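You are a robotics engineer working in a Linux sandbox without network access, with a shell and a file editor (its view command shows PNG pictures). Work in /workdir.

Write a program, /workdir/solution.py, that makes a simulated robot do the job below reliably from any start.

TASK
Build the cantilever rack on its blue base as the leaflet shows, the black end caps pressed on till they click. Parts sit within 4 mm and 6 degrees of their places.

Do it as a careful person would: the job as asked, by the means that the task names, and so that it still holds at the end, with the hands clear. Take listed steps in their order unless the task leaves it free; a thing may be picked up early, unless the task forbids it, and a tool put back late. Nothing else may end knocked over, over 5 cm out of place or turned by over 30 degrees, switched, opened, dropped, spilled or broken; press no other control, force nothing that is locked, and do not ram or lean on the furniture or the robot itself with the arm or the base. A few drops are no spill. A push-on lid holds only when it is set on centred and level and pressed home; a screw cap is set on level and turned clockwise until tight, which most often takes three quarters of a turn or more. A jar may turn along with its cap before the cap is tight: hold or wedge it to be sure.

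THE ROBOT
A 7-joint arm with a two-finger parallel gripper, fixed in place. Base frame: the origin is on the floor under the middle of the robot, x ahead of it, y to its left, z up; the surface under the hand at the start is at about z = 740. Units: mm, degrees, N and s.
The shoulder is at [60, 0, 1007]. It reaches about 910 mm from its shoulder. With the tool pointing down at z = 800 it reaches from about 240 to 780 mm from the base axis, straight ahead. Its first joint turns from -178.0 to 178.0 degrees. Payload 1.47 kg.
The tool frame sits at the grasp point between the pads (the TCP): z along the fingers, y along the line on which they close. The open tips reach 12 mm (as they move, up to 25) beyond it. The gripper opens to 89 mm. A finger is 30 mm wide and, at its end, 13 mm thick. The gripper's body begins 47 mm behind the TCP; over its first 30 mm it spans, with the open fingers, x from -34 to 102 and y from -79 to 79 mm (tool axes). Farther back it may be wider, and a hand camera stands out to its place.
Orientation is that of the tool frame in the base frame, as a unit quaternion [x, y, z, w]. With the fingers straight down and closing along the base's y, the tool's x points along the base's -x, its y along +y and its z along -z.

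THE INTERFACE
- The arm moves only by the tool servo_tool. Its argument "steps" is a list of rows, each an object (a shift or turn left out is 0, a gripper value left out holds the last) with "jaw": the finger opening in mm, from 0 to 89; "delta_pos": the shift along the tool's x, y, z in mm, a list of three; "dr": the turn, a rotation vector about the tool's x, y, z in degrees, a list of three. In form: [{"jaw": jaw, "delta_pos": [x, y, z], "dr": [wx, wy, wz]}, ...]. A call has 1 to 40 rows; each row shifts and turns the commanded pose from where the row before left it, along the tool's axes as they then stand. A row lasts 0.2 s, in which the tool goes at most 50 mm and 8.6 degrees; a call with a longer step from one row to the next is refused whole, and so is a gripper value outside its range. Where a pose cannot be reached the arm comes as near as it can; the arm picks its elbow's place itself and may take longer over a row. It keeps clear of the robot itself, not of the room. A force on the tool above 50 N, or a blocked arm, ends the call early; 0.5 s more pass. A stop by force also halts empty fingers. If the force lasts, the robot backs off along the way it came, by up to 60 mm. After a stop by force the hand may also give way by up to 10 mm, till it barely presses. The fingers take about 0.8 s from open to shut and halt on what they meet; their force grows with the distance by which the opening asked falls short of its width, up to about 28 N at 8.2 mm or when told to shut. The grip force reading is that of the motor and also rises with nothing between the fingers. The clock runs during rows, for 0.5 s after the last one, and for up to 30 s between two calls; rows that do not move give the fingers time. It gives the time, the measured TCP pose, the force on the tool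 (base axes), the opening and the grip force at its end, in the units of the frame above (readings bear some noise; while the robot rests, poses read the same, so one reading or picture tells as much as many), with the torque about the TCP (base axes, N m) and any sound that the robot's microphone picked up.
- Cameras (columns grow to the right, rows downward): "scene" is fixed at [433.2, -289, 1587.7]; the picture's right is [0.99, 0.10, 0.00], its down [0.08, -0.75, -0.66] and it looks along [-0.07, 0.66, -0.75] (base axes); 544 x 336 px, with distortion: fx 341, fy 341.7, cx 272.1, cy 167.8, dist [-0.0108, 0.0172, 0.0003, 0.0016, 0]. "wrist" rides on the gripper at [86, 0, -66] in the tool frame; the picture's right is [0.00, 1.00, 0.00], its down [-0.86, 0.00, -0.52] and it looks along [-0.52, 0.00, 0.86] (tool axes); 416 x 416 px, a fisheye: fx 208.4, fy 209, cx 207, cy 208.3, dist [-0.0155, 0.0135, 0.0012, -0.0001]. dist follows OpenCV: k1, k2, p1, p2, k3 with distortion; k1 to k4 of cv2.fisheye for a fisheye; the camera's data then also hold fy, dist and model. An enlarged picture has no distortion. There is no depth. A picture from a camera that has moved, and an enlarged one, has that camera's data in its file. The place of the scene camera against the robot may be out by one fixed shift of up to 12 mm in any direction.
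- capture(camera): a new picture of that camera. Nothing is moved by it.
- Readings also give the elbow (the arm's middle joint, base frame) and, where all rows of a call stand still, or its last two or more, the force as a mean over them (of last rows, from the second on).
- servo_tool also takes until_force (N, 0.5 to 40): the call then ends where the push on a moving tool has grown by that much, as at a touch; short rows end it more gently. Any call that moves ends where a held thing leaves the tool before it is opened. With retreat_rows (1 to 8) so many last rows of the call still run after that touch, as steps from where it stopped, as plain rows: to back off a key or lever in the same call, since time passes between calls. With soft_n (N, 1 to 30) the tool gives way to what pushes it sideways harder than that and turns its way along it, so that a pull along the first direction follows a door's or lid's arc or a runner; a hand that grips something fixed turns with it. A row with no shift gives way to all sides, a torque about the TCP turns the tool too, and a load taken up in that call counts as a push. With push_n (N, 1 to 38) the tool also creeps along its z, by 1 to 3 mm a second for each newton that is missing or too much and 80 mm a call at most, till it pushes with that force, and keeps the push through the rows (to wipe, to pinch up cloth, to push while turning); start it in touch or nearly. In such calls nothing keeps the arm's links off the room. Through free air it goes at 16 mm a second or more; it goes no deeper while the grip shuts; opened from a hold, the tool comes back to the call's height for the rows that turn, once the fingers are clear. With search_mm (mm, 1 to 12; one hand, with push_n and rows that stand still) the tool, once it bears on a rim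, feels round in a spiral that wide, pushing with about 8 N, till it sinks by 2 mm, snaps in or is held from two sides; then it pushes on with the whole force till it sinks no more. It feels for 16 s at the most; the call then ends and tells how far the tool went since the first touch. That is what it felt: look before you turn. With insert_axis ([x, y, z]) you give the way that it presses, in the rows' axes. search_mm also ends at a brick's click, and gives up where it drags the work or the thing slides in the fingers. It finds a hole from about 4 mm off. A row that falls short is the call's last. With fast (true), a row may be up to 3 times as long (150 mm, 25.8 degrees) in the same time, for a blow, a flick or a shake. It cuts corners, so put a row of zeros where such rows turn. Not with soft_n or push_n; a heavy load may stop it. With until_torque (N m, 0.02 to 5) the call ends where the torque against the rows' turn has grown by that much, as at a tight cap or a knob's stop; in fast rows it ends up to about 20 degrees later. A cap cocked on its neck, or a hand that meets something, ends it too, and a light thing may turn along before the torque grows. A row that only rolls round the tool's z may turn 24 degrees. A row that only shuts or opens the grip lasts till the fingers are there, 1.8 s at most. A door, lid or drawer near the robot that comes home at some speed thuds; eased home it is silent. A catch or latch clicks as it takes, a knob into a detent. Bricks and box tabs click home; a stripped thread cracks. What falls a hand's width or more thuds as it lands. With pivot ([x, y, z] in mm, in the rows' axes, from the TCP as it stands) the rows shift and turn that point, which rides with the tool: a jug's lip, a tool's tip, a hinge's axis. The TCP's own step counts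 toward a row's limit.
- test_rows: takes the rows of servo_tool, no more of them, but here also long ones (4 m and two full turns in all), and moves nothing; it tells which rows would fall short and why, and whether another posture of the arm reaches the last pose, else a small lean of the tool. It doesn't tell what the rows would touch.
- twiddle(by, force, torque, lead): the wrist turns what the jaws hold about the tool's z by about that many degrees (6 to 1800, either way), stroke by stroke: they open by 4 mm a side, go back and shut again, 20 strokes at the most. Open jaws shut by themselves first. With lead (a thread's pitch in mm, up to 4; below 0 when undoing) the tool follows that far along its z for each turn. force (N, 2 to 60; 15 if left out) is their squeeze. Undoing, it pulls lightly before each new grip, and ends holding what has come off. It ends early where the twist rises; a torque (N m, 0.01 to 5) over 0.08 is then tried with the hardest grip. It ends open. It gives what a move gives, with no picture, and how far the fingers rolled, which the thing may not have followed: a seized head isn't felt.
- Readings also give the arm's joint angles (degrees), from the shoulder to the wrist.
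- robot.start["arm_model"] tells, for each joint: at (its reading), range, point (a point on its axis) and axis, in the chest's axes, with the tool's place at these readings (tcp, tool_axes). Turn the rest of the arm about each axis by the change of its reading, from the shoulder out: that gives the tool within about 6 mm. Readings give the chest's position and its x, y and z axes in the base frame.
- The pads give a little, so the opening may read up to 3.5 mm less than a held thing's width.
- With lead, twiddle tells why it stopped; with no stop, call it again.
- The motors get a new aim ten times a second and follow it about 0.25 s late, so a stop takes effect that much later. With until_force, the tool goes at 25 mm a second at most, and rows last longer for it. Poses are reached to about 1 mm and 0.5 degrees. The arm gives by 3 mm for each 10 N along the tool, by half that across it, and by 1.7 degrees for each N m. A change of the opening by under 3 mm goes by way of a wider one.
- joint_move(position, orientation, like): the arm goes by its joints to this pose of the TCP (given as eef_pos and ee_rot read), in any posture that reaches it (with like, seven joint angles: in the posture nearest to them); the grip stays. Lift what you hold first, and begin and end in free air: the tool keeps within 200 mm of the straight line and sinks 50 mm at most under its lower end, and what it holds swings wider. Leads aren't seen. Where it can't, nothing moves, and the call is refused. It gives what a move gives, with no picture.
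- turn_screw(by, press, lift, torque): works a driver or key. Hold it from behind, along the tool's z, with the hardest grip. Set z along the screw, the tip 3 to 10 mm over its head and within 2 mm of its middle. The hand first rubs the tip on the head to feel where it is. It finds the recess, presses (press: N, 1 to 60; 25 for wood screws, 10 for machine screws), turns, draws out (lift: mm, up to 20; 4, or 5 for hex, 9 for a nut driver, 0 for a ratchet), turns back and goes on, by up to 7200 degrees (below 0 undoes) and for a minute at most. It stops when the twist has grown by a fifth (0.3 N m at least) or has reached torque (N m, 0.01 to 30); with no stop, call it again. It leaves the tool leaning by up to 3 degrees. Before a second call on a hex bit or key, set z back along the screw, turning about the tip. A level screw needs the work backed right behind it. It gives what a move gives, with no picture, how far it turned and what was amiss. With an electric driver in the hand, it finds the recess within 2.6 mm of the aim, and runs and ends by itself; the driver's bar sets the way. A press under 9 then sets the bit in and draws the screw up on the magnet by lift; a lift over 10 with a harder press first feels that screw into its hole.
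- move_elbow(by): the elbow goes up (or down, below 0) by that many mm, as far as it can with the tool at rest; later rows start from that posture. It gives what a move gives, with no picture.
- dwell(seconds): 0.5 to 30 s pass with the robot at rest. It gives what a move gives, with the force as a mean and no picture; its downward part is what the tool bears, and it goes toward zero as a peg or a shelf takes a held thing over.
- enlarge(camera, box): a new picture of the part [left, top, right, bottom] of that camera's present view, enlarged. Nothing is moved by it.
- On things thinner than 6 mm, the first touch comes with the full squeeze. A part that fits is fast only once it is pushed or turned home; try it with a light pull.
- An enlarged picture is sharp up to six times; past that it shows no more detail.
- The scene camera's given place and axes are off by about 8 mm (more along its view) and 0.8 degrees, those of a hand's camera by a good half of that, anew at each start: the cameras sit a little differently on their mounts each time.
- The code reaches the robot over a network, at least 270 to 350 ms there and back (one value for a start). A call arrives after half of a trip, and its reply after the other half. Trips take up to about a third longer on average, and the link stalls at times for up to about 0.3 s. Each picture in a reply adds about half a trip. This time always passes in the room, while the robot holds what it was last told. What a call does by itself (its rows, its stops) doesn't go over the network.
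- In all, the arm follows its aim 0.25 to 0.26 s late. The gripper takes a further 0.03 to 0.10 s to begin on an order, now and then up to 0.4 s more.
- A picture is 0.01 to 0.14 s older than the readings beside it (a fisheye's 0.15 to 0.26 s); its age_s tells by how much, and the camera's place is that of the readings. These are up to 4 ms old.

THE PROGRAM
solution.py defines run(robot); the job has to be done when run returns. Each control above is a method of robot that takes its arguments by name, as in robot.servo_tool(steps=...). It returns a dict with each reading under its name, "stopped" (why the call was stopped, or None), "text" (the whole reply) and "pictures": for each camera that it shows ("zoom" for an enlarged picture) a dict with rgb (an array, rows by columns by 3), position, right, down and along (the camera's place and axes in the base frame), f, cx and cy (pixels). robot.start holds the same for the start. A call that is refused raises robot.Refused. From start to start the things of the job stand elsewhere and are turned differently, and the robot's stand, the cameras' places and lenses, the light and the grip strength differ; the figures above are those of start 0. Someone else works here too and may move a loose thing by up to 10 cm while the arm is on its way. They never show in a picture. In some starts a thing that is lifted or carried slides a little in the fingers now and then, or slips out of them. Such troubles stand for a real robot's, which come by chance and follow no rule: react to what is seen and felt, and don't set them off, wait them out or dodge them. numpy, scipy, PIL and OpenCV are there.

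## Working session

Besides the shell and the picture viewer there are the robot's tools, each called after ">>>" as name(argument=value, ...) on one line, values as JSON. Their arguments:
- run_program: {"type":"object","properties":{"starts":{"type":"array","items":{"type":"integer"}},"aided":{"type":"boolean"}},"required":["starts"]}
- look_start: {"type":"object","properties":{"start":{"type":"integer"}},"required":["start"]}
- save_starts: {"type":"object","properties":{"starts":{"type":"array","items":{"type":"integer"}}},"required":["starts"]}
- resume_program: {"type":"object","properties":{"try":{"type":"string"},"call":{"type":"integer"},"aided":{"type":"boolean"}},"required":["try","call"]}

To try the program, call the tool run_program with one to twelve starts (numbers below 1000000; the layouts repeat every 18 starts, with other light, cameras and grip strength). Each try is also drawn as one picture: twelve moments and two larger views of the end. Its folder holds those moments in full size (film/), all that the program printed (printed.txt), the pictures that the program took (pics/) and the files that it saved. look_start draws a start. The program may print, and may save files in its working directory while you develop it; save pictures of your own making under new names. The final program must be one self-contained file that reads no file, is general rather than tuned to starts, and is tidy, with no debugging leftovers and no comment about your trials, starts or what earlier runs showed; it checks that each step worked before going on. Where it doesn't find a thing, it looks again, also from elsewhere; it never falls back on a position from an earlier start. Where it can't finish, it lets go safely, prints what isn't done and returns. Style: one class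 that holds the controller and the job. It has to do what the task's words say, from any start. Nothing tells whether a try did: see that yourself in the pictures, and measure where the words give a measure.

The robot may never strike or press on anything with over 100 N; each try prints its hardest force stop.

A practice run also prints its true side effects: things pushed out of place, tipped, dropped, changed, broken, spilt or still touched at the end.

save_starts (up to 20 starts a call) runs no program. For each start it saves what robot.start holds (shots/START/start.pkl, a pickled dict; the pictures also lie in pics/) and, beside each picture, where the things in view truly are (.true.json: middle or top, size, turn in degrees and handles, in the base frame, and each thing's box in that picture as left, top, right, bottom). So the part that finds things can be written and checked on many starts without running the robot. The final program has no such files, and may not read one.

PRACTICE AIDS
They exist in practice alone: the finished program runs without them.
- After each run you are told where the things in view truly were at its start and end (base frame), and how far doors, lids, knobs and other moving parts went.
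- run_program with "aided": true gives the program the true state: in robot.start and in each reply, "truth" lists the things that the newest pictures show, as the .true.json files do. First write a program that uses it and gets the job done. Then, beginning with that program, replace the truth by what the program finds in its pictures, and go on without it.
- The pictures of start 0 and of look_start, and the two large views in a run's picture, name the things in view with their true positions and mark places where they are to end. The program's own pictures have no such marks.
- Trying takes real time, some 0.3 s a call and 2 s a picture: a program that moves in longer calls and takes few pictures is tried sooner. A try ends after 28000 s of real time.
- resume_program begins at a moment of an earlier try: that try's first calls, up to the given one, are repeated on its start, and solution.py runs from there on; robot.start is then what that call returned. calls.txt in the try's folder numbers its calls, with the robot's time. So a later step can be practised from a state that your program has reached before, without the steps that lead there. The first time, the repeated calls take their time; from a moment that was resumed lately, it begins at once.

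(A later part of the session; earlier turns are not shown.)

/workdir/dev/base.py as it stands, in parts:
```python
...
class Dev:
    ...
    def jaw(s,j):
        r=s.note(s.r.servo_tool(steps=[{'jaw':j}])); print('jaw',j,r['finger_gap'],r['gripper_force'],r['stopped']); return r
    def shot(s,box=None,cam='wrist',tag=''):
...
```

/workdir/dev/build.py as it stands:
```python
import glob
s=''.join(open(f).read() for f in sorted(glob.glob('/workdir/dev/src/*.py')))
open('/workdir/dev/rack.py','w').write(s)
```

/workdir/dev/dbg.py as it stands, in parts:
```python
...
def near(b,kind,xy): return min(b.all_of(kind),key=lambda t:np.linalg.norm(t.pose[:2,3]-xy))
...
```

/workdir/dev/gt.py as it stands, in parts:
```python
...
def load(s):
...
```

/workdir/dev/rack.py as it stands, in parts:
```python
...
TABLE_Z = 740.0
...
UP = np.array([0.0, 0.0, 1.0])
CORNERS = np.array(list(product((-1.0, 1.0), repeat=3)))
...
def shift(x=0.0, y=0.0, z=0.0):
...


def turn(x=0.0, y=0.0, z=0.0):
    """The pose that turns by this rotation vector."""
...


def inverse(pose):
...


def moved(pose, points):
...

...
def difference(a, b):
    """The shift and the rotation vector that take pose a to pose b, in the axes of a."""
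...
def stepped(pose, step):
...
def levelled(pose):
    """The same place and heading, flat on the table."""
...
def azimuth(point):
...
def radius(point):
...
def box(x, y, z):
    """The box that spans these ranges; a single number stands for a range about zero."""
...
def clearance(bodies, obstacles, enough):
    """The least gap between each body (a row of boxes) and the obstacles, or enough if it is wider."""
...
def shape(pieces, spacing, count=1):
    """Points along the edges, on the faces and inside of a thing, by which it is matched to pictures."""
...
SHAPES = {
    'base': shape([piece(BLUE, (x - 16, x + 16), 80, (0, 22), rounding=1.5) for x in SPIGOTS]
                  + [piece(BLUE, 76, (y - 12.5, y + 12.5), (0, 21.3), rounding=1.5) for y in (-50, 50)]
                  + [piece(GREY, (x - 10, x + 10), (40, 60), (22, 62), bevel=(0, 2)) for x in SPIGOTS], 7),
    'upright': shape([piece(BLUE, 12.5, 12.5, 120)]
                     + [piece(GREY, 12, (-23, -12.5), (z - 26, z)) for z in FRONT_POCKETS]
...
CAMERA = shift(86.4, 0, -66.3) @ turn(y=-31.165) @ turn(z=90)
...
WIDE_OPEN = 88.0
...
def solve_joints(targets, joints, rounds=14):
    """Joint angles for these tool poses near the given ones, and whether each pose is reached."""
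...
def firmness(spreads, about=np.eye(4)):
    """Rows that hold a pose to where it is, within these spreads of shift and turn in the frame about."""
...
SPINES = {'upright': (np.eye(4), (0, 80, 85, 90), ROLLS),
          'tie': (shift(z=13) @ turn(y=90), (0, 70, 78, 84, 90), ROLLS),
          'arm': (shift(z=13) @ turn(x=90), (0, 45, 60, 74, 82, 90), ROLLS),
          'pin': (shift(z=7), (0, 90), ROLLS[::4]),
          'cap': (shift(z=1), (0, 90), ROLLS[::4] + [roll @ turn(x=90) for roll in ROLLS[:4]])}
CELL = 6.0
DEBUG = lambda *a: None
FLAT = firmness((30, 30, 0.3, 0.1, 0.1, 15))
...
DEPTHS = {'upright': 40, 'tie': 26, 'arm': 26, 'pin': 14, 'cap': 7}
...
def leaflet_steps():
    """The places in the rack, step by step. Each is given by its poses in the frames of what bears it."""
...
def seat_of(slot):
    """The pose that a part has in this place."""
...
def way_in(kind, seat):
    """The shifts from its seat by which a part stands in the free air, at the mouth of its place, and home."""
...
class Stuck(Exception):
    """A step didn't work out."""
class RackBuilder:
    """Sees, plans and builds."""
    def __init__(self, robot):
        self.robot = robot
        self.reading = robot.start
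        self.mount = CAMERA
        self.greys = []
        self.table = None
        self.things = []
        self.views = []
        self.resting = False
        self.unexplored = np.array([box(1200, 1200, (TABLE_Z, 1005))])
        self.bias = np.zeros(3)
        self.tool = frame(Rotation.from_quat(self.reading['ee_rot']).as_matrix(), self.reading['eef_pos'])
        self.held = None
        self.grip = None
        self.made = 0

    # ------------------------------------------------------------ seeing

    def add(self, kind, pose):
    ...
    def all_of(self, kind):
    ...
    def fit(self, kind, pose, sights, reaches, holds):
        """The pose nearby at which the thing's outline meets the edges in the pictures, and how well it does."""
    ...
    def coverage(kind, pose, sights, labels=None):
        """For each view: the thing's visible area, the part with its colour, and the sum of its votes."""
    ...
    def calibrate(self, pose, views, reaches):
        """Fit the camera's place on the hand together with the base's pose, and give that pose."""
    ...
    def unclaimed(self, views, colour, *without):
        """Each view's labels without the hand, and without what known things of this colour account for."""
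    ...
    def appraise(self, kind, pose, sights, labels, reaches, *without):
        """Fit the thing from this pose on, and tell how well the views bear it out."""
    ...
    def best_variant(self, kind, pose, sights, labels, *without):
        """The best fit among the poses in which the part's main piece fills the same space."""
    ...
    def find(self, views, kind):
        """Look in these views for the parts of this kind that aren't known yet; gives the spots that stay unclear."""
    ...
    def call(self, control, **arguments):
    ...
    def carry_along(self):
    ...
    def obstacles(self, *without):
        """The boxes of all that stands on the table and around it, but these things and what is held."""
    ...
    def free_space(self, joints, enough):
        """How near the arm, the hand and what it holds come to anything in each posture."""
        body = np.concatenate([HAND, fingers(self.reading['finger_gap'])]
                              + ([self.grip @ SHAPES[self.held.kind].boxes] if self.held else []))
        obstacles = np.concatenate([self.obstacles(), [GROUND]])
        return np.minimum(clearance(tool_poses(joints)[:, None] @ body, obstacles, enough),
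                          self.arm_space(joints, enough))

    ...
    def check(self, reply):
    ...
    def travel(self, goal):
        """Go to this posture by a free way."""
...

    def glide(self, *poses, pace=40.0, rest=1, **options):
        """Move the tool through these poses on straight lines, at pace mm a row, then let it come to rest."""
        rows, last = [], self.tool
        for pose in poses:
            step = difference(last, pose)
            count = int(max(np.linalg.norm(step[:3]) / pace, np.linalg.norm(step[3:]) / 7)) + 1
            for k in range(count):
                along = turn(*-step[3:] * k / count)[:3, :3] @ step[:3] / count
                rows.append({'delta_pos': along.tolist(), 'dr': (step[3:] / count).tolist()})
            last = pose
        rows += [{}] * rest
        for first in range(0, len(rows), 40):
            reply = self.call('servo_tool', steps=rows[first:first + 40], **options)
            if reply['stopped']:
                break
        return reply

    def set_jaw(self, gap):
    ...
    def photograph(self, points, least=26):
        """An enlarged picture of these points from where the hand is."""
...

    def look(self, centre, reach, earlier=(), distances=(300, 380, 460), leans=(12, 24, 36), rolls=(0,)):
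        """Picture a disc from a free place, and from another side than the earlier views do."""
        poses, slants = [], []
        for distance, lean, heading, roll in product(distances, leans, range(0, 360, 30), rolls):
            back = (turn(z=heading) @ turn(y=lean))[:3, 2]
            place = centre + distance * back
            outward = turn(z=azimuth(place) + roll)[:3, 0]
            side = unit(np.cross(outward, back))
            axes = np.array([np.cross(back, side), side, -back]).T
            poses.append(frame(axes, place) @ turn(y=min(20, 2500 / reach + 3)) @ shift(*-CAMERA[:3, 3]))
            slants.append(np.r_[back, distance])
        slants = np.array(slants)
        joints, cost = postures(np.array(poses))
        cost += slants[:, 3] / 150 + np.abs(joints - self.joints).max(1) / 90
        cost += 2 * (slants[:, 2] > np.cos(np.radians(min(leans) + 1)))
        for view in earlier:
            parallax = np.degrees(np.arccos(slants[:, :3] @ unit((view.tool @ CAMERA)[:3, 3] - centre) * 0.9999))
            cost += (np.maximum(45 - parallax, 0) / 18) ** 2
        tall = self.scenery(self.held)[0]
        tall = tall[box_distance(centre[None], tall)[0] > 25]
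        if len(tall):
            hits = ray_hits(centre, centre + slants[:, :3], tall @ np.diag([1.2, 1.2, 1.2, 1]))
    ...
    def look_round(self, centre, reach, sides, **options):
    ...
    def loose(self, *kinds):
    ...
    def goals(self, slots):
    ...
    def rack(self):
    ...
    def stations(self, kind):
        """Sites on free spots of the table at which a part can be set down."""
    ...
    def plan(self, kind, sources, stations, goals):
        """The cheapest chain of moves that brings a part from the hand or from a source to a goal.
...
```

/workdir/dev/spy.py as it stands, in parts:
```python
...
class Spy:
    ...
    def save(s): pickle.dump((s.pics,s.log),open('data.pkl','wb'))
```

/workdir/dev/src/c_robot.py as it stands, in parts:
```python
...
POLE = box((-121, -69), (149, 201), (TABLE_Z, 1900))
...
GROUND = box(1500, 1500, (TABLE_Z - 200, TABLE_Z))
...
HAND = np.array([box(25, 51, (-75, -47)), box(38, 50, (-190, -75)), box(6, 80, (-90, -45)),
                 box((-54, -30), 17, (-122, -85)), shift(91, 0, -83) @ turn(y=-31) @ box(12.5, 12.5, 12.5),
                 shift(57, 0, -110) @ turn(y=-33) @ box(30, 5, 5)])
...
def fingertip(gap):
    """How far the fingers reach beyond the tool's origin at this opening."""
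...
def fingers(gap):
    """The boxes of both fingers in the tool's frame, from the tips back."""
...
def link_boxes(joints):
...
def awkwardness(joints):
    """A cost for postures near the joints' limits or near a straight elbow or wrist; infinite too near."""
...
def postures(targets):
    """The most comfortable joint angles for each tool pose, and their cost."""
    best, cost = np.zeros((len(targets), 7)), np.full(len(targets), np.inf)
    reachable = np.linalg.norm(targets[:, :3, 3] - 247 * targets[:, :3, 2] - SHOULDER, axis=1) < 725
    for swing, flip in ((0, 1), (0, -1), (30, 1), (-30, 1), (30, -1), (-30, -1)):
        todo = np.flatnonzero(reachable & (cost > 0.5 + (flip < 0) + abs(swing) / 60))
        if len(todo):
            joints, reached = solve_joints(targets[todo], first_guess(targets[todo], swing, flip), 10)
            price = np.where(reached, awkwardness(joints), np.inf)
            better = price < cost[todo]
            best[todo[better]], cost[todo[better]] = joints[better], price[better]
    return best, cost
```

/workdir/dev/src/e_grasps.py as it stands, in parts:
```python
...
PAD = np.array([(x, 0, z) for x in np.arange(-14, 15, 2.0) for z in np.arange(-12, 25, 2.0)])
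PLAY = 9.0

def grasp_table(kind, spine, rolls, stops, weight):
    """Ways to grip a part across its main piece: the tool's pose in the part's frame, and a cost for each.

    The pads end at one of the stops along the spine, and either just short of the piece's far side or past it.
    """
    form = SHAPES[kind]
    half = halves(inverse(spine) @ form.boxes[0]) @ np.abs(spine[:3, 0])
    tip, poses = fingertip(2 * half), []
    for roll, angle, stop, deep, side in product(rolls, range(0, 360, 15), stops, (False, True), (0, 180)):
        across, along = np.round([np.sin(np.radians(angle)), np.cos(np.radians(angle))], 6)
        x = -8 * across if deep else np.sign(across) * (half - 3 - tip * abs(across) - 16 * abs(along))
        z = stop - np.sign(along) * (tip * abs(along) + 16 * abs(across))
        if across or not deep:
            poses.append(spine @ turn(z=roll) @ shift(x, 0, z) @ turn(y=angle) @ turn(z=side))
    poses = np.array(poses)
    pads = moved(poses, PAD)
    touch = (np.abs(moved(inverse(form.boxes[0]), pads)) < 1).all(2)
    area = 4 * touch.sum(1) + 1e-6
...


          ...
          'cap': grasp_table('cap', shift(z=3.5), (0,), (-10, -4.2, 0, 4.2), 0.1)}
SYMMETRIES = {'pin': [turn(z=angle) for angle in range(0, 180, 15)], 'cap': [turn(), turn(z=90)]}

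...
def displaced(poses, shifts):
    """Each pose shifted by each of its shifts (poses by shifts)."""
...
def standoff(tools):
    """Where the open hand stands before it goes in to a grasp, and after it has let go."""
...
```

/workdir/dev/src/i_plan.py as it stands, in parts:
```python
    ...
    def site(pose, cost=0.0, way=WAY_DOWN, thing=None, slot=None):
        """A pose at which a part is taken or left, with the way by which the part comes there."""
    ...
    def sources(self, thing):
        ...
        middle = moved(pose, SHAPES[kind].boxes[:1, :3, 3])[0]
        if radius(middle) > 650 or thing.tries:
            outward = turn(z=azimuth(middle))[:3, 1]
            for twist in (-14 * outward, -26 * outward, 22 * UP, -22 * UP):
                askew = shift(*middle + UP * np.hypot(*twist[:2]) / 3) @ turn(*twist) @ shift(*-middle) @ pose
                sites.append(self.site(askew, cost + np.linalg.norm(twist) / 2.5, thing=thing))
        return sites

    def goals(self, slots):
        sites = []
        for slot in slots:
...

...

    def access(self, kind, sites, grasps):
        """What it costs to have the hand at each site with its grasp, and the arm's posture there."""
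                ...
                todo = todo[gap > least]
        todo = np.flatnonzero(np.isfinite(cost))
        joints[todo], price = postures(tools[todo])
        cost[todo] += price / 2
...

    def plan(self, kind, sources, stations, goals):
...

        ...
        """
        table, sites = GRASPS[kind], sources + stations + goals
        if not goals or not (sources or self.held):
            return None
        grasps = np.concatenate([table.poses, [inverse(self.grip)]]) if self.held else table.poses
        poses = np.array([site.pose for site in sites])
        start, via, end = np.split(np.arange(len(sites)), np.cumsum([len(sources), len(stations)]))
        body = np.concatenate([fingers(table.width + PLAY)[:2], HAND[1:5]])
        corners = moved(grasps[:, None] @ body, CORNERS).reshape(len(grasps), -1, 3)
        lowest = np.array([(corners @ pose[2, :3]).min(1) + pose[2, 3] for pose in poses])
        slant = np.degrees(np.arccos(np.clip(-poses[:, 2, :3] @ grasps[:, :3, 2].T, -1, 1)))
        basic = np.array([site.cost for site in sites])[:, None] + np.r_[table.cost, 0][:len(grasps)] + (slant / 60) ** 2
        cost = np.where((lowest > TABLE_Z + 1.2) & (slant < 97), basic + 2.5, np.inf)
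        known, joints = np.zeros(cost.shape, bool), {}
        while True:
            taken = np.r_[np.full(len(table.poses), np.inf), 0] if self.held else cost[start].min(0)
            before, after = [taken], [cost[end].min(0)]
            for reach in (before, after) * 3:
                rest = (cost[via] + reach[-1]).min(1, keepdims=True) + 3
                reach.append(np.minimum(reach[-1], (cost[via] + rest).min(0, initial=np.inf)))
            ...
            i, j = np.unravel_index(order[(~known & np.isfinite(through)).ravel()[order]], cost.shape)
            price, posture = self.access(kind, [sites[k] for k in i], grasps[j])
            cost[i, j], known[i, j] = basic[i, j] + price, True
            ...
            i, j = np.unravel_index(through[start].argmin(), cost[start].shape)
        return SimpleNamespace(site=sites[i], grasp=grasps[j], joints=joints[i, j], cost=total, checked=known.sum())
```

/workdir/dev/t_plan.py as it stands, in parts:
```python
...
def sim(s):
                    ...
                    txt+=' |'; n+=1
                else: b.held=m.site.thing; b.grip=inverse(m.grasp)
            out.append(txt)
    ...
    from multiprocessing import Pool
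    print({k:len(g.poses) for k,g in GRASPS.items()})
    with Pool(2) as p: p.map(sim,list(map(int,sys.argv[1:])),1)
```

View /tmp/m.png

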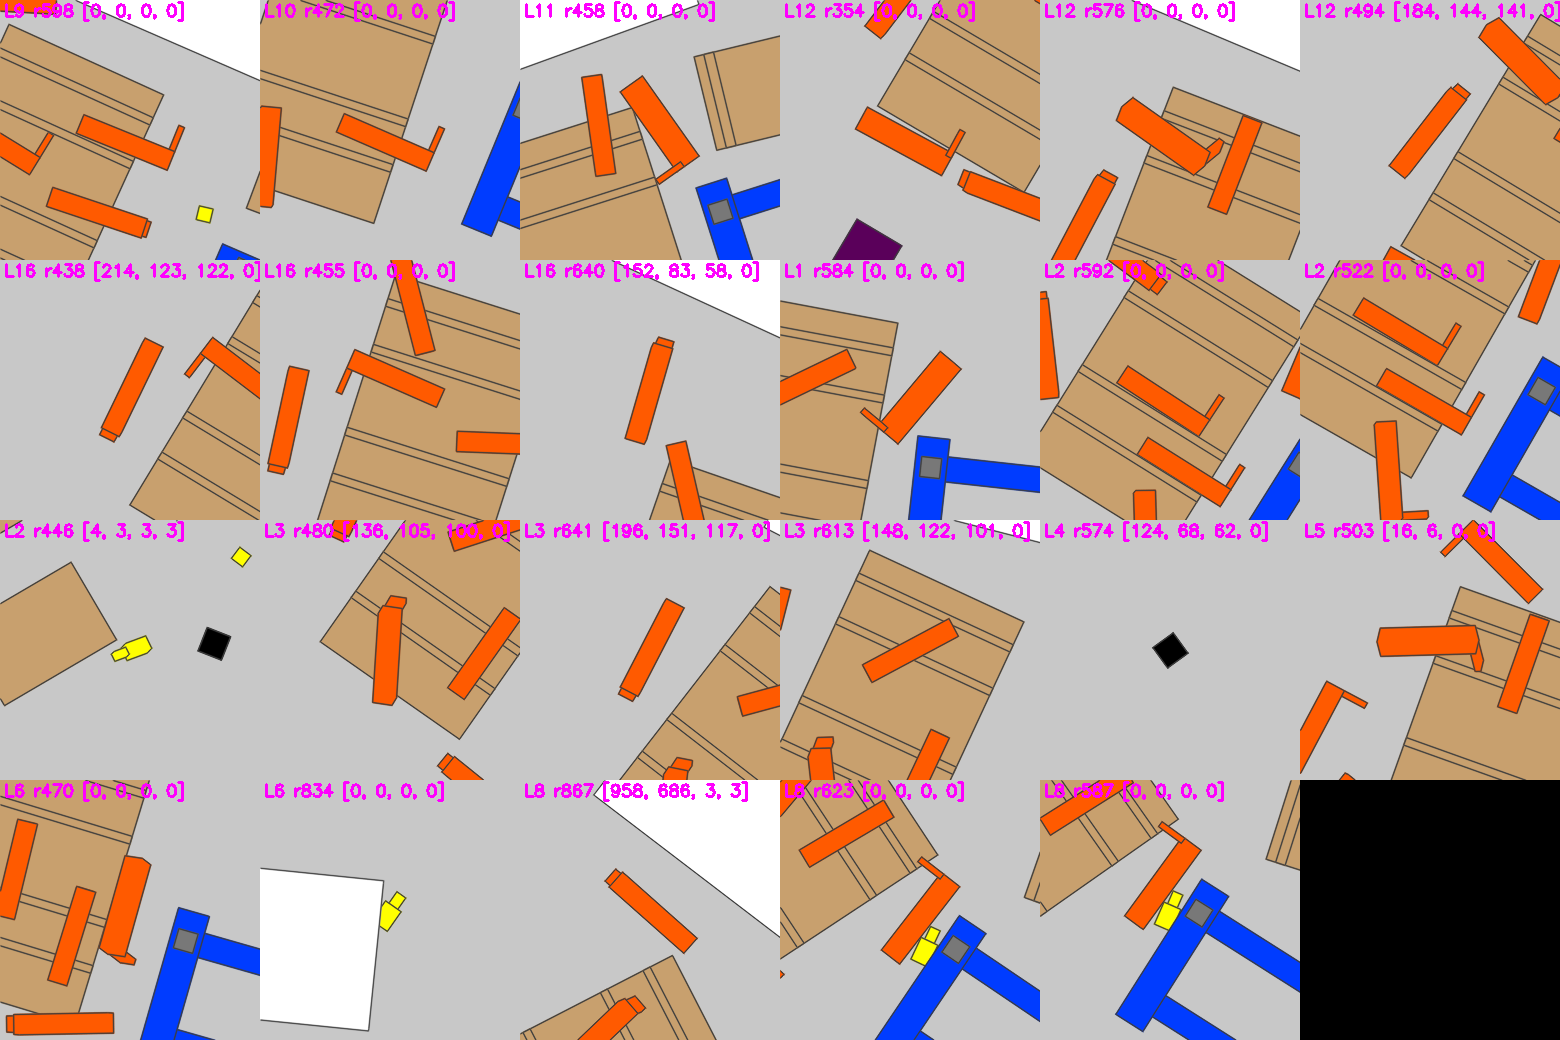

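```bash
cd /workdir/dev; export OMP_NUM_THREADS=1 OPENBLAS_NUM_THREADS=1
python3 - <<'EOF'
p='src/e_grasps.py'; s=open(p).read()
a=s.index('def grasp_table'); b=s.index('SYMMETRIES =')
s=s[:a]+'''def grasp_table(kind, *ways):
    """Grasps of a part: the tool's pose in the part's frame, the width between the pads, and a cost.

    Each way names a piece, a frame in it with the fingers closing along y, the stops along z at which the pads
    may end, and an extra cost. Across, the pads end at the piece's middle, short of its far side or past it.
    """
    form, rows = SHAPES[kind], []
    for number, spine, stops, extra in ways:
        half, thick, _ = np.abs((inverse(spine) @ form.boxes[number])[:3, :3]).sum(1)
        tip, poses = fingertip(2 * thick), []
        for angle, stop, side in product(range(0, 360, 15), stops, (0, 180)):
            across, along = np.round([np.sin(np.radians(angle)), np.cos(np.radians(angle))], 6)
            ends = np.array([0.5, half - 3]) - tip * abs(across) - 16 * abs(along)
            z = stop - np.sign(along) * (tip * abs(along) + 16 * abs(across))
            poses += [spine @ shift(x, 0, z) @ turn(y=angle) @ turn(z=side)
                      for x in np.unique(np.r_[np.sign(across) * ends, -8 * across])]
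        poses = np.array(poses)
        pads = moved(poses, PAD)
        touch = (np.abs(moved(inverse(form.boxes[number]), pads)) < 1).all(2)
        area = 4 * touch.sum(1) + 1e-6
        middle = 4 * np.einsum('np,npj->nj', touch, pads) / area[:, None]
        spread = 4 * (np.linalg.norm(pads - middle[:, None], axis=2) * touch).sum(1) / area + 1e-6
        cost = extra + 250 / area + 0.12 * np.linalg.norm(middle - form.centre, axis=1) / spread
        free = clearance(poses[:, None] @ fingers(2 * thick + 2), form.boxes, 1) > 0.5
        free &= (clearance(poses[:, None] @ HAND, form.boxes, 6) > 5) & (area > 110)
        rows.append((poses[free], np.full(free.sum(), 2 * thick), cost[free]))
    return [np.concatenate(column) for column in zip(*rows)]


def both_ways(kind, stops):
    return [(0, SPINES[kind][0] @ turn(z=roll), stops, 0) for roll in (0, 90)]


GRASPS = {'upright': grasp_table('upright', *both_ways('upright', (-95, -35, -10, 15, 35, 62, 82, 100))),
          'tie': grasp_table('tie', *both_ways('tie', 17.9 * np.arange(-4, 5))),
          'arm': grasp_table('arm', *both_ways('arm', range(-36, 37, 12)), (1, shift(0, 46, -10), (-12, -6, 4, 10), 3)),
          'pin': grasp_table('pin', (0, shift(z=7), (-15, -9.5, -4, 0, 9.5), 0)),
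          'cap': grasp_table('cap', (0, shift(z=3.5), (-10, -4.2, 0, 4.2), 0))}
'''+s[b:]
open(p,'w').write(s)
p='src/i_plan.py'; s=open(p).read()
a=s.index('    def access'); b=s.index('        todo = np.flatnonzero(np.isfinite(cost))\n        joints')
s=s[:a]+'''    def access(self, sites, grasps, hands):
        """What it costs to have the hand at each site with its grasp and its fingers, and the arm's posture there."""
        tools = np.array([site.pose for site in sites]) @ grasps
        cost, joints = np.zeros(len(sites)), np.zeros((len(sites), 7))
        ways = np.array([site.way for site in sites])
        back = standoff(tools)[:, :3, 3] - tools[:, :3, 3]
        inward = -40 * tools[:, :3, 2]
        path = displaced(tools, np.stack([ways[:, 2], ways[:, 1] / 2, ways[:, 1], ways[:, :2].mean(1), ways[:, 0],
                                          inward / 2, inward, back], axis=1))
        for thing in {id(site.thing): site.thing for site in sites}.values():
            solid = np.concatenate([self.obstacles(thing), [GROUND]])
            todo = np.flatnonzero([site.thing is thing for site in sites])
            for stages, (body, least, enough) in product((slice(1), slice(1, None)), ((hands, 1.2, 4), (HAND, 2, 16))):
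                bodies = path[todo, stages, None] @ (HAND if body is HAND else body[todo, None])
                gap = clearance(bodies.reshape(len(todo), np.prod(bodies.shape[1:3]), 4, 4), solid, enough)
                cost[todo] += np.where(gap > least, enough / 7 * ((enough - gap) / (enough - least)) ** 2, np.inf)
                todo = todo[gap > least]
'''+s[b:]
a=s.index('        table, sites = GRASPS'); b=s.index('        cost = np.where((lowest')
s=s[:a]+'''        if not goals or not (sources or self.held):
            return None
        grasps, widths, quality = GRASPS[kind]
        if self.held:
            grasps, widths, quality = np.r_[grasps, [inverse(self.grip)]], np.r_[widths, self.width], np.r_[quality, 0]
        sizes, size = np.unique(widths, return_inverse=True)
        hands = np.array([fingers(width + PLAY) for width in sizes])[size]
        sites = sources + stations + goals
        poses = np.array([site.pose for site in sites])
        start, via, end = np.split(np.arange(len(sites)), np.cumsum([len(sources), len(stations)]))
        ends = np.concatenate([grasps[:, None] @ hands[:, :2], grasps[:, None] @ HAND[1:5]], axis=1)
        corners = moved(ends, CORNERS).reshape(-1, 3).astype(np.float32)
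        ups, up = np.unique(poses[:, 2, :3].round(4), axis=0, return_inverse=True)
        lowest = np.array([(corners @ row).reshape(len(grasps), -1).min(1) for row in ups])[up] + poses[:, 2, 3:]
        slant = np.degrees(np.arccos(np.clip(-poses[:, 2, :3] @ grasps[:, :3, 2].T, -1, 1)))
        basic = np.array([site.cost for site in sites])[:, None] + quality + (slant / 60) ** 2
'''+s[b:]
s=s.replace("np.r_[np.full(len(table.poses), np.inf), 0]","np.r_[np.full(len(grasps) - 1, np.inf), 0]")
s=s.replace("self.access(kind, [sites[k] for k in i], grasps[j])","self.access([sites[k] for k in i], grasps[j], hands[j])")
s=s.replace("grasp=grasps[j], joints","grasp=grasps[j], width=widths[j], joints")
a=s.index('        if radius(middle) > 650'); b=s.index('    def goals')
s=s[:a]+'''        outward = turn(z=azimuth(middle))[:3, 1]
        for twist in (-14 * outward, -26 * outward, 22 * UP, -22 * UP):
            askew = shift(*middle + UP * np.hypot(*twist[:2]) / 3) @ turn(*twist) @ shift(*-middle) @ pose
            sites.append(self.site(askew, cost + 4 + np.linalg.norm(twist) / 3, thing=thing))
        return sites

'''+s[b:]
open(p,'w').write(s)
p='src/c_robot.py'; s=open(p).read()
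s=s.replace("for swing, flip in ((0, 1), (0, -1), (30, 1), (-30, 1), (30, -1), (-30, -1)):","for swing, flip in ((0, 1), (0, -1), (30, 1), (-30, 1), (30, -1), (-30, -1), (60, 1), (-60, 1)):")
s=s.replace("""            price = np.where(reached, awkwardness(joints), np.inf)
""","""            price = np.where(reached, awkwardness(joints), np.inf)
            price += np.maximum(45 - clearance(link_boxes(joints), POLE[None], 45), 0) / 5
""")
open(p,'w').write(s)
p='t_plan.py'; s=open(p).read()
s=s.replace("b.grip=inverse(m.grasp)","b.grip=inverse(m.grasp); b.width=m.width").replace("len(g.poses)","len(g[0])")
open(p,'w').write(s)
EOF
python3 build.py; time LIM=30 python3 t_plan.py $(seq 45 62)
```

```text
{'upright': 842, 'tie': 1184, 'arm': 1264, 'pin': 186, 'cap': 118}
L10 24s regrasps 1  arm: FAIL(5,1)[241 436 758]
L9 35s regrasps 5  
L11 28s regrasps 3  
L12 38s regrasps 4  arm: FAIL(5,1)[-148  537  758]; cap: FAIL(0,2)[0 0 0]
L13 30s regrasps 2  pin: FAIL(16,12)[446 660 759]
L14 30s regrasps 3  
L15 24s regrasps 2  
L17 28s regrasps 4  
L0 11s regrasps 1  
L16 48s regrasps 7  arm: FAIL(5,1)[-119  419  759]; cap: FAIL(6,2)[429 703 749]
L1 29s regrasps 4  arm:[42] 24° 59° | 30° 90°
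L2 29s regrasps 4  
L4 30s regrasps 3  tie:[31] 22° 75° | 89° 0°; tie:[35] 14° 75° | 89° 0°
L3 45s regrasps 6  
L5 18s regrasps 0  pin: FAIL(16,12)[471 675 759]
L6 28s regrasps 2  pin: FAIL(16,12)[626 612 747]
L7 32s regrasps 4  arm: FAIL(5,1)[519 676 750]
L8 46s regrasps 2  upr: FAIL(5,1)[610 192 764]; arm: FAIL(10,2)[688 598 750]; arm: FAIL(5,1)[554 378 753]; pin: FAIL(16,12)[537 343 746]
real	4m56.737s
user	8m24.446s
sys	0m43.384s
```

```bash
cd /workdir/dev; export OMP_NUM_THREADS=1 OPENBLAS_NUM_THREADS=1
python3 - <<'EOF'
p='src/e_grasps.py'; s=open(p).read()
s=s.replace("Each way names a piece, a frame in it","Each way gives the box that is gripped, a frame in it")
s=s.replace("for number, spine, stops, extra in ways:","for piece, spine, stops, extra in ways:").replace("form.boxes[number]","piece")
s=s.replace("the piece's middle","the box's middle")
s=s.replace("return [(0, SPINES[kind][0] @ turn(z=roll), stops, 0) for roll in (0, 90)]","return [(SHAPES[kind].boxes[0], SPINES[kind][0] @ turn(z=roll), stops, 0) for roll in rolls]").replace("def both_ways(kind, stops):","def across(kind, stops, rolls=(0, 90)):")
a=s.index("GRASPS = {"); b=s.index("SYMMETRIES =")
s=s[:a]+'''GRASPS = {'upright': grasp_table('upright', *across('upright', (-95, -35, -10, 15, 35, 62, 82, 100))),
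          'tie': grasp_table('tie', *across('tie', 17.9 * np.arange(-4, 5))),
          'arm': grasp_table('arm', *across('arm', range(-36, 37, 12)),
                             (SHAPES['arm'].boxes[1], shift(0, 46, -10), (-12, -6, 4, 10), 3),
                             (box(10, (39, 49), 23), shift(y=44) @ turn(x=90), (-12, -8, 0), 5)),
          'pin': grasp_table('pin', *across('pin', (-15, -9.5, -4, 0, 9.5), (0,))),
          'cap': grasp_table('cap', *across('cap', (-7.5, -1.7, 2.5, 6.7), (0,)))}
'''+s[b:]
s=s.replace("across, along = np.round","aside, along = np.round").replace("abs(across)","abs(aside)").replace("np.sign(across) * ends, -8 * across","np.sign(aside) * ends, -8 * aside")
open(p,'w').write(s)
p='src/i_plan.py'; s=open(p).read()
s=s.replace("""        for twist in (-14 * outward, -26 * outward, 22 * UP, -22 * UP):
""","""        spine = (pose @ SPINES[kind][0])[:3, 2]
        for twist in (-14 * outward, -26 * outward, 22 * UP, -22 * UP, 20 * spine, -20 * spine):
""")
open(p,'w').write(s)
p='src/h_move.py'; s=open(p).read()
s=s.replace("def look(self, centre, reach, earlier=(), distances=(300, 380, 460), leans=(12, 24, 36), rolls=(0,)):","def look(self, centre, reach, earlier=(), distances=(300, 380, 460), leans=(12, 24, 36), rolls=(0,), near=None):")
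s=s.replace("np.abs(joints - self.joints).max(1) / 90","np.abs(joints - (self.joints if near is None else near)).max(1) / 90")
s=s.replace("""    def glide(self""","""    def go(self, tool, like):
        \"\"\"Bring the tool to this pose by a free way, in a posture like the given one.\"\"\"
        joints, reached = solve_joints(tool[None], like[None])
        if not reached[0]:
            raise Stuck('a pose is out of reach')
        self.travel(joints[0])

    def glide(self""")
open(p,'w').write(s)
p='src/f_class.py'; s=open(p).read()
s=s.replace("        self.grip = None\n","        self.grip = None\n        self.width = 0.0\n        self.steps = leaflet_steps()\n")
open(p,'w').write(s)
EOF
cat > src/j_act.py <<'EOF'

    # ------------------------------------------------------------ handling

    def outline_of(self, thing, margin):
        """Points round a thing that a picture of it has to take in."""
        return (moved(thing.pose, SHAPES[thing.kind].corners)[:, None] + margin * CORNERS).reshape(-1, 3)

    def confirm(self, thing, views):
        """Fit a loose part anew to these close views, and tell whether each of them shows it there."""
        sights = self.sights(views, thing.kind, thing.pose, thing)
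        labels = self.unclaimed(views, SHAPES[thing.kind].colours[0], thing)
        pose = self.appraise(thing.kind, thing.pose, sights, labels, (6, 4), thing).pose
        best = self.best_variant(thing.kind, pose, sights, labels, thing)
        area, right, _ = self.coverage(thing.kind, best.pose, sights, labels).T
        LOG('confirm', thing.kind, difference(thing.pose, best.pose), round(best.share, 2), right / (area + 1))
        if best.share < 0.45 or (right < 0.55 * area - 20).any():
            return False
        thing.pose = best.pose
        return True

    def measure_grip(self, view):
        """Fit how the part sits between the pads, which let it slide and turn in their plane only."""
        kind, pad = self.held.kind, shift(z=12)
        sights = self.sights([view], kind, self.held.pose, self.held)

        def settle(grip, reaches):
            holds = firmness((2.5, 0.5, 2.5, 0.7, 6, 0.7), inverse(grip) @ pad)
            pose, share = self.fit(kind, view.tool @ grip, sights, reaches, holds)
            area, right, gain = self.coverage(kind, pose, sights).sum(0)
            return share * gain / (area + 1), inverse(view.tool) @ pose

        merit, grip = settle(self.grip, (4, 3, 2, 1.5))
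        LOG('grip', kind, difference(self.grip @ inverse(self.grip) @ pad, grip @ inverse(self.grip) @ pad), round(merit, 2))
        if merit < 0.55:
            guesses = [pad @ shift(x, 0, z) @ turn(y=angle) @ inverse(pad) @ self.grip
                       for x, z, angle in product((-10, -5, 0, 5, 10), (-4, 0, 4, 8), (-45, -25, -12, -5, 0, 5, 12, 25, 45))]
            gains = [self.coverage(kind, view.tool @ guess, sights)[:, 2].sum() for guess in guesses]
            fits = [settle(guesses[k], (6, 4, 3, 2, 1.5)) for k in np.argsort(gains)[::-1][:6]]
            merit, grip = max(fits + [(merit + 0.05, grip)], key=lambda fit: fit[0])
            LOG('regrip', kind, difference(pad, grip @ inverse(self.grip) @ pad), round(merit, 2))
        self.grip = grip
        self.carry_along()
        return merit > 0.25

    def opening(self, tool, width, *without):
        """The widest of a few openings at which the fingers have room at this pose."""
        gaps = np.minimum(width + np.array([24, 16, PLAY]), WIDE_OPEN)
        room = clearance(tool @ np.array([fingers(gap) for gap in gaps]), self.obstacles(*without), 5)
        return gaps[np.argmax(room >= min(room[-1], 4))]

    def take(self, move):
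        """Look at the part from two sides and pick it up; or only note where it is, if it isn't as it was."""
        thing = move.site.thing
        before, tool = thing.pose, move.site.pose @ move.grasp
        form = SHAPES[thing.kind]
        self.set_jaw(self.opening(tool, move.width, thing))
        views = self.look(before[:3, 3], form.reach + 20, [SimpleNamespace(tool=standoff(tool))],
                          distances=(230, 300, 380), leans=(28, 40), near=move.joints)
        self.go(standoff(tool), move.joints)
        views.append(self.photograph(self.outline_of(thing, 15)))
        if not self.confirm(thing, views):
            self.things.remove(thing)
            self.search(thing.kind, before[:3, 3])
            return
        change = difference(before, thing.pose)
        if thing.kind == 'pin':
            change[5] = 0
            thing.pose = stepped(before, change)
        if np.linalg.norm(change[:3]) > 5 or np.linalg.norm(change[3:]) > 8:
            return
        thing.tries += 1
        tool = thing.pose @ inverse(before) @ tool
        try:
            self.glide(tool @ shift(z=-40), rest=0)
            self.glide(tool, until_force=8)
            miss = difference(self.tool, tool)
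            if np.linalg.norm(miss[:3]) > 4:
                raise Stuck(f'the fingers met something on their way to the {thing.kind}')
            gap = self.set_jaw(0)['finger_gap']
            LOG('took', miss, gap, self.reading['gripper_force'])
            if not -4.5 < gap - move.width < 2:
                self.set_jaw(move.width + PLAY)
                raise Stuck(f'the fingers shut at {gap:.0f} mm on the {thing.kind}')
        except Stuck:
            self.glide(tool @ shift(z=-40), standoff(tool))
            raise
        self.held, self.width = thing, move.width
        self.grip = shift(miss[0], 0, miss[2]) @ turn(y=miss[4]) @ inverse(move.grasp)
        self.check(self.glide(shift(z=25) @ self.tool, until_force=15, rest=0))
        self.check(self.glide(shift(z=45) @ self.tool, pace=20))
        self.measure_grip(self.photograph(self.outline_of(thing, 12)))

    def let_go(self, *without):
        """Open the fingers and draw the hand back."""
        thing, self.held = self.held, None
        self.set_jaw(self.opening(self.tool, self.width, thing))
        self.glide(self.tool @ shift(z=-40), standoff(self.tool), pace=20)

    def trim(self, pose, tip):
        """Shift the hand till this point of the held part is where it would be with the part at this pose."""
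        for _ in range(3):
            error = (moved(pose, tip[None]) - moved(self.held.pose, tip[None]))[0]
            if np.abs(error).max() < 0.6:
                break
            self.glide(shift(*error) @ self.tool, rest=1)
        LOG('trim', error, difference(self.held.pose, pose)[3:])

    def set_down(self, move):
        """Stand or lay the held part on the table."""
        thing, pose = self.held, move.site.pose
        self.go(shift(z=60) @ pose @ inverse(self.grip), move.joints)
        self.measure_grip(self.photograph(self.outline_of(thing, 12)))
        tool = pose @ inverse(self.grip)
        self.check(self.glide(shift(z=12) @ tool, pace=20, rest=0))
        self.glide(shift(z=-4) @ tool, pace=3, until_force=3)
        LOG('down', difference(pose, thing.pose), self.reading['force'], self.reading['stopped'])
        thing.pose, thing.tries = shift(*(thing.pose - pose)[:2, 3]) @ pose, 0
        self.let_go()

    def fit_in(self, move):
        """Feed the held part into its place."""
        thing, slot = self.held, move.site.slot
        kind, same = thing.kind, inverse(seat_of(slot)) @ move.site.pose
        self.go(shift(*move.site.way[0]) @ move.site.pose @ inverse(self.grip), move.joints)
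        view = self.photograph(np.vstack([self.outline_of(thing, 10), moved(move.site.pose, SHAPES[kind].corners)]))
        self.measure_grip(view)
        self.measure_rack([view])
        seat = seat_of(slot) @ same
        way = way_in(kind, seat)
        tip = np.array([*TIPS[kind], SHAPES[kind].corners[:, 2].min()])
        tools = [shift(*offset) @ seat @ inverse(self.grip) for offset in way]
        self.check(self.glide(*tools[:2], pace=12))
        self.trim(shift(*way[1]) @ seat, tip)
        down = -seat[:3, 2]
        self.glide(shift(*down * (DEPTHS[kind] + 7)) @ self.tool, pace=4, until_force=8)
        LOG('in', difference(seat, thing.pose), self.reading['force'], self.reading['moment'], self.reading['stopped'], self.reading['text'][-200:] if 'click' in self.reading['text'] else '')
        short = difference(seat, thing.pose)[2]
        if short > 3:
            self.call('servo_tool', steps=[{}] * 3, push_n=15, search_mm=4, insert_axis=(down @ self.tool[:3, :3]).tolist())
            LOG('search', difference(seat, thing.pose), self.reading['text'])
        thing.slot, slot.part, thing.pose = slot, thing, seat
        self.let_go()
        self.measure_rack([self.photograph(self.outline_of(thing, 25))])

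    def measure_rack(self, views):
        for thing in self.rack():
            sights = self.sights(views, thing.kind, thing.pose, thing)
            if sights:
                holds = FLAT if thing.kind == 'base' else firmness((1, 1, 1, 1, 1, 1))
                pose, share = self.fit(thing.kind, thing.pose, sights, (3, 2), holds)
                if share > 0.3:
                    LOG('  rack', thing.kind, difference(thing.pose, pose), round(share, 2))

    def search(self, kind, near):
        views = self.look_round(np.r_[near[:2], TABLE_Z + 15], 130 + SHAPES[kind].reach, 3)
        self.find(views, kind)

    def advance(self, slots):
        kind = slots[0].kind
        sources = [] if self.held else [site for thing in self.loose(kind) for site in self.sources(thing)]
        move = self.plan(kind, sources, self.stations(kind), self.goals(slots))
        if move is None:
            raise Stuck('no plan')
        LOG('plan', kind, round(move.cost, 1), move.site.pose[:3, 3], move.grasp[:3, 3], move.grasp[:3, 2], move.joints.round())
        if not self.held:
            self.take(move)
        elif move.site.slot:
            self.fit_in(move)
        else:
            self.set_down(move)
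EOF
sed -i "s/^DEBUG = lambda \*a: None/DEBUG = lambda *a: None\nLOG = print/" src/d_vision.py
sed -i "s/^LEADS = /TIPS = {'upright': (0, 0), 'tie': (0, -4.5), 'arm': (0, 46), 'pin': (0, 0), 'cap': (0, 0)}\nLEADS = /" src/e_grasps.py
python3 build.py
cat > devrun.py <<'EOF'
"""Helpers for development runs."""
import sys,os,re,pickle,time,traceback
import rack
from rack import *
from spy import *
np.set_printoptions(suppress=True,precision=1,linewidth=200)
def start_no(): return int(re.search(r'start(\d+)',os.getcwd()).group(1))
def setup(robot):
    s=Spy(robot); b=RackBuilder(s)
    def log(*a): print('%d %ds'%(len(s.log),time.time()-s.t0),*[np.array(x) if isinstance(x,list) and x and isinstance(x[0],float) else x for x in a],flush=True)
    rack.LOG=log; return s,b
def quick(b):
    g=45+(start_no()-45)%18; th=pickle.load(open(f'/workdir/dev/gt/{g}.pkl','rb'))[0]; b.table=pickle.load(open(f'/workdir/dev/gt/table{g}.pkl','rb'))
    for k,p in th: b.add(k,levelled(p)@shift(z=9.5) if k=='cap' else p)
    b.glide(shift(z=max(1120-b.tool[2,3],10))@b.tool); b.unexplored=np.zeros((0,4,4))
    base=b.all_of('base')[0]; V=[]
    for roll in (0,90,-90,0): V+=b.look(base.pose[:3,3],150,V,distances=(380,460),rolls=(roll,))
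    base.pose=b.calibrate(base.pose,V,(12,10,8,6,4,3,2,2)); base.slot=b.steps[0][0]; base.slot.part=base
    rack.LOG('mount',difference(CAMERA,b.mount))
def build(b,steps):
    for step in steps:
        for it in range(14):
            op=[x for x in step if x.part is None]
            if not op: break
            try: b.advance(op)
            except Stuck as e:
                rack.LOG('STUCK',e)
                if 'plan' in str(e) or b.held: return
EOF
cat > ../solution.py <<'EOF'
import sys; sys.path.insert(0,'/workdir/dev')
from devrun import *
def run(robot):
    s,b=setup(robot)
    try: quick(b); build(b,b.steps[1:6])
    except Exception: traceback.print_exc(file=sys.stdout)
    s.save(); print(len(s.pics),'real %d cpu %d'%(time.time()-s.t0,time.process_time()-s.c0))
EOF
```

```text
(no output)
```

>>> run_program(starts=[72], aided=true)

```text
start 72: the program ran to its end; ended at 361 s after 213 calls; force stops 0; side effects: cant arm is still touched; picture: runs/014_start72/film.png
truly, at the start (base frame, mm): blue rack base middle [262.0, 375.0, 771.0], turned -48.0 degrees; blue upright middle [705.0, 274.0, 860.0], turned -17.0 degrees; blue upright middle [602.0, 323.0, 878.0], turned -112.0 degrees; orange arm middle [-5.0, 618.0, 774.0], turned -61.0 degrees; yellow stop pin middle [468.0, 388.0, 759.0], turned 28.0 degrees; orange arm middle [22.0, 569.0, 774.0], turned -61.0 degrees; yellow stop pin middle [413.0, 37.0, 759.0], turned 177.0 degrees; orange arm middle [-58.0, 664.0, 750.0], turned 149.0 degrees; yellow stop pin middle [350.0, 108.0, 759.0], turned -162.0 degrees; orange arm middle [137.0, 704.0, 773.0], turned -37.0 degrees; yellow stop pin middle [294.0, 203.0, 759.0], turned 148.0 degrees; orange arm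 middle [147.0, 567.0, 774.0], turned -15.0 degrees; yellow stop pin middle [621.0, 149.0, 759.0], turned -17.0 degrees; orange arm middle [-12.0, 469.0, 746.0], turned 153.0 degrees; yellow stop pin middle [528.0, 181.0, 759.0], turned -156.0 degrees; green back tie middle [433.0, 483.0, 762.0], turned 80.0 degrees
truly, at the end (base frame, mm): blue rack base middle [262.0, 375.0, 771.0], turned -48.0 degrees; blue upright middle [240.0, 475.0, 882.0], turned -48.0 degrees; blue upright middle [359.0, 340.0, 882.0], turned -48.0 degrees; orange arm middle [-5.0, 618.0, 774.0], turned -61.0 degrees; orange arm middle [22.0, 569.0, 774.0], turned -61.0 degrees; yellow stop pin middle [413.0, 37.0, 759.0], turned 177.0 degrees; orange arm middle [-58.0, 664.0, 750.0], turned 149.0 degrees; yellow stop pin middle [350.0, 108.0, 759.0], turned -162.0 degrees; orange arm middle [136.0, 706.0, 842.0], turned -37.0 degrees; yellow stop pin middle [294.0, 203.0, 759.0], turned 148.0 degrees; orange arm middle [147.0, 567.0, 774.0], turned -15.0 degrees; orange arm middle [-12.0, 469.0, 746.0], turned 153.0 degrees; green back tie middle [314.0, 421.0, 816.0], turned -48.0 degrees; green back tie middle [314.0, 421.0, 916.0], turned -48.0 degrees; black end cap middle [329.0, 156.0, 750.0], turned -108.0 degrees; ribbed board middle [67.0, 593.0, 758.0], turned -61.0 degrees
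 rack upright [-0.4  0.  -0.7 -0.1 -0.1  0.1] 0.5
150 284s   rack tie [-1.  -0.3 -0.  -0.2 -0.2 -0.1] 0.88
150 284s plan tie 12.9 [568.9 476.8 747.7] [17.9 20.8 13. ] [-0. -1.  0.] [44. 56.  0. 66. -1. 59.  0.]
158 296s confirm tie [-1.8 -0.6  0.5 -0.2 -0.3 -0.1] 0.88 [1. 1.]
161 300s took [ 1.3  0.7  2.7  0.1  0.  -0.2] 14.9 25.6
165 309s grip tie [ 0.2 -0.1  0.4 -0.2 -0.2  0.1] 0.72
165 310s plan tie 10.9 [654.   78.  747.5] [19.4 23.9 12.8] [-0. -1.  0.] [  6.  35.  -0. 102.   0.  43. -61.]
169 319s grip tie [-0.  -0.1  0.1 -0.5  0.   0. ] 0.77
171 323s down [2.3 0.2 1.8 0.  0.2 0.1] [ 0.6 -0.4 -1.1] stopped in row 7: the force on the tool changed by as much as was asked; the commanded pose now lies on the row's line, as far along as the tool got
173 327s plan tie 7.9 [651.5  76.5 747.5] [12. 22. 13.] [-0.9 -0.5 -0. ] [ -10.   40.    0.  109.   83.   58. -144.]
180 337s confirm tie [ 0.2 -0.2 -0.5  1.1  0.2  0.1] 0.88 [1. 1.]
183 341s took [-0.5 -0.2  2.1  0.4  0.1 -0.1] 15.1 25.5
187 347s grip tie [ 0.4 -0.2  0.6  0.4 -0.1  0. ] 0.75
187 348s plan tie 2.4 [315.3 421.4 916.6] [14.3 23.4 12.9] [-0.9 -0.5 -0. ] [ 31.  53.  -0.  76.  61. 120. -47.]
190 356s grip tie [-0.6  0.3 -1.5  0.4  1.  -0.3] 0.44
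190 356s regrip tie [-0.6  0.3 -1.5  0.4  1.  -0.3] 0.49
190 356s   rack base [ 0.2 -1.   0.2 -0.   0.  -0.2] 0.73
190 356s   rack upright [-0.5  0.2  0.9 -0.3 -0.1 -0.2] 0.84
190 356s   rack tie [-0.3 -1.   0.3  0.6  0.2 -0.2] 0.94
193 363s trim [-0.2  0.   0.1] [-0.2 -0.   0.1]
194 366s in [ 0.1  1.1 -0.1 -0.   0.4  0. ] [-0.6 -0.8 -0.2] [-0.  0. -0.] stopped in row 10: the force on the tool changed by as much as was asked; the commanded pose now lies on the row's line, as far along as the tool got 
198 372s   rack base [-0.1 -0.7  0.1 -0.   0.  -0.2] 0.6
198 372s   rack upright [-0.  -0.   0.7 -0.3 -0.1 -0.1] 0.8
198 372s   rack upright [-0.5 -0.3  0.4  0.2 -0.1  0.1] 0.82
198 372s   rack tie [-0.2 -0.9  0.   0.9  0.2 -0.2] 0.9
198 372s   rack tie [-0.7 -0.   0.9 -1.5 -0.1  0.2] 0.68
198 373s plan arm 1.9 [136.8 703.6 773.1] [  0.  -10.   34.6] [-0.   0.3 -1. ] [  83.   55.    0.   62.    2.   59. -151.]
206 384s confirm arm [-0.2  0.8  0.1 -0.1  1.  -0.2] 0.88 [1.  0.9]
209 387s took [ 0.7 -0.2  0.4 -0.1 -0.  -0.1] 20.2 25.9
213 393s grip arm [-1.1 -0.2  0.9 -0.5 -0.7  0.2] 0.64
213 394s plan arm 0.1 [193.9 434.3 799.1] [ -0.3 -10.6  35.7] [ 0.   0.2 -1. ] [  75.    2.    0.  143.  -20.   25. -129.]
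213 395s STUCK there is no free way
39 real 395 cpu 18
```

```bash
cd /workdir/runs/014_start72; head -52 printed.txt | cut -c1-200; python3 - <<'EOF'
import pickle,numpy as np
P,L=pickle.load(open('data.pkl','rb'))
for i,l in enumerate(L):
    if l.get('sound') or 'click' in l.get('text','') or 'sound' in l.get('text',''): print(i+1,l['text'][-200:])
print(L[193].keys())
EOF
```

```text
13 20s mount [ 6.8 -0.9  1.3  0.1  0.2 -0.1]
13 20s plan upright 2.1 [601.8 322.6 878. ] [ 0.   0.  87.2] [ 0.  0. -1.] [31. 33. -0. 72.  0. 75. 53.]
22 33s confirm upright [-0.3 -0.1 -0.9  0.5 -0.3 -1.2] 0.65 [0.9 0.9]
25 38s took [ 0.4  1.6 -0.8 -0.1 -0.1 -0.3] 25.0 26.0
29 48s grip upright [-1.7 -0.  -0.3 -0.2  0.7 -0.1] 0.54
29 48s regrip upright [-1.7 -0.  -0.3 -0.2  0.7 -0.1] 0.59
29 48s plan upright 0.0 [359.4 340.3 882.2] [ 0.1  1.5 86. ] [-0. -0. -1.] [ 48.  -2.  -0. 119.   0.  64.   7.]
32 56s grip upright [ 1.  -0.1  1.3 -0.3 -0.8 -0.2] 0.47
32 57s regrip upright [-2.   0.1 11.4 -0.1 -0.8  0.1] 0.53
32 57s   rack base [-0.4  0.5  0.   0.   0.  -0. ] 0.57
36 65s trim [-0.2 -0.1 -0.7] [0.1 0.1 0.2]
37 68s in [-0.2  0.6 26.  -0.2 -0.  -0.2] [-0.2 -0.1 -3.2] [0. 0. 0.] stopped in row 7: the force on the tool changed by as much as was asked; the commanded pose now lies on the row's line, as far alo
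38 82s search [  1.1  -5.2 -13.6  -1.2  -0.1   0.2] time: 70.1
eef_pos: [359.7, 339.3, 965.9]
ee_rot: [0.935, 0.355, -0.009, 0.002]
force: [-0.2, 0.5, -1.6]
mean force: [-0.96, -0.59, 2.82]
moment: [0.04, -0.01, -0.01]
finger_gap: 24.7
gripper_force: 25.7
joint angles: [39.8, -2.3, 8.4, 119.5, 0.7, 63.7, 6.3]
elbow: [83.2, 34.2, 1301.5]
joints allow a turn about the tool's z of: [170.0, -180.0]
the tool went since the first touch: [-2.4, -3.4, -24.0]
chest position: [0.0, -0.0, 1007.0]
chest axes: [[1.0, 0.0, -0.0001], [0.0, 1.0, -0.0001], [0.0001, 0.0001, 1.0]]
stopped in row 3: it sank and bears again, or is held from two sides; the commanded pose is now the measured one
42 89s   rack base [-0.2  0.   0.  -0.   0.  -0. ] 0.6
42 89s   rack upright [-0.3 -0.3 -0.6  0.3 -0.   0.1] 0.85
42 89s plan upright 2.3 [704.8 273.9 859.9] [-0.  -2.1 90.5] [ 0.   0.3 -1. ] [ 19.  42.  -0.  63.  13.  67. -58.]
51 102s confirm upright [ 0.9  0.4  0.2 -0.1 -0.1  1.6] 0.69 [0.9 0.9]
54 106s STUCK the fingers met something on their way to the upright
54 106s plan upright 3.9 [705.7 274.  860.1] [-0.  -2.1 90.5] [ 0.   0.3 -1. ] [ 19.  42.  -0.  62.  13.  68. -59.]
63 119s confirm upright [-0.2  0.1  0.1  0.1  0.  -0.2] 0.69 [0.9 0.9]
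66 124s took [ 1.3  0.9 -0.9  0.2  0.1  0.1] 25.4 26.5
70 132s grip upright [-0.1  0.1 -0.3 -0.7  0.3 -0.2] 0.52
70 132s regrip upright [-0.1  0.1 -0.3 -0.7  0.3 -0.2] 0.57
70 132s plan upright 0.1 [240.5 475.4 882.1] [ 0.1 -2.8 89. ] [-0.   0.3 -1. ] [ 72.  -2.   0. 123.  -9.  47.  36.]
73 141s grip upright [-0.1  0.   0.2  0.1 -0.1  0. ] 0.62
73 141s   rack base [ 0.  -0.5  0.   0.  -0.  -0.1] 0.55
73 141s   rack upright [-0.1  0.2 -0.3 -0.4  0.3  0.2] 0.59
77 148s trim [ 1.   0.7 -0.4] [ 0.2 -0.3  0.3]
78 153s in [ 1.7  1.7  7.8 -0.1  0.5  0.2] [ 0.2  0.  -5.8] [0.1 0.  0. ] stopped in row 11: the force on the tool changed by as much as was asked; the commanded pose now lies on the row's line, as fa
79 159s search [ 1.2  1.6 -0.6  0.4  0.1  0.2] time: 136.4
eef_pos: [239.8, 472.9, 970.5]
ee_rot: [0.927, 0.351, 0.12, -0.052]
force: [-1.3, 0.2, -2.3]
mean force: [-1.77, -1.43, 3.65]
moment: [0.11, 0.03, 0.01]
finger_gap: 24.7
gripper_force: 25.7
joint angles: [67.6, -2.2, 3.9, 123.1, -9.2, 46.0, 35.7]
dict_keys(['stopped', 'text', 'time', 'eef_pos', 'ee_rot', 'force', 'moment', 'finger_gap', 'gripper_force', 'joint angles', 'elbow', "joints allow a turn about the tool's z of", 'chest position', 'chest axes', 'stopped in row 10', 'call', 'args', 'truth'])
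```

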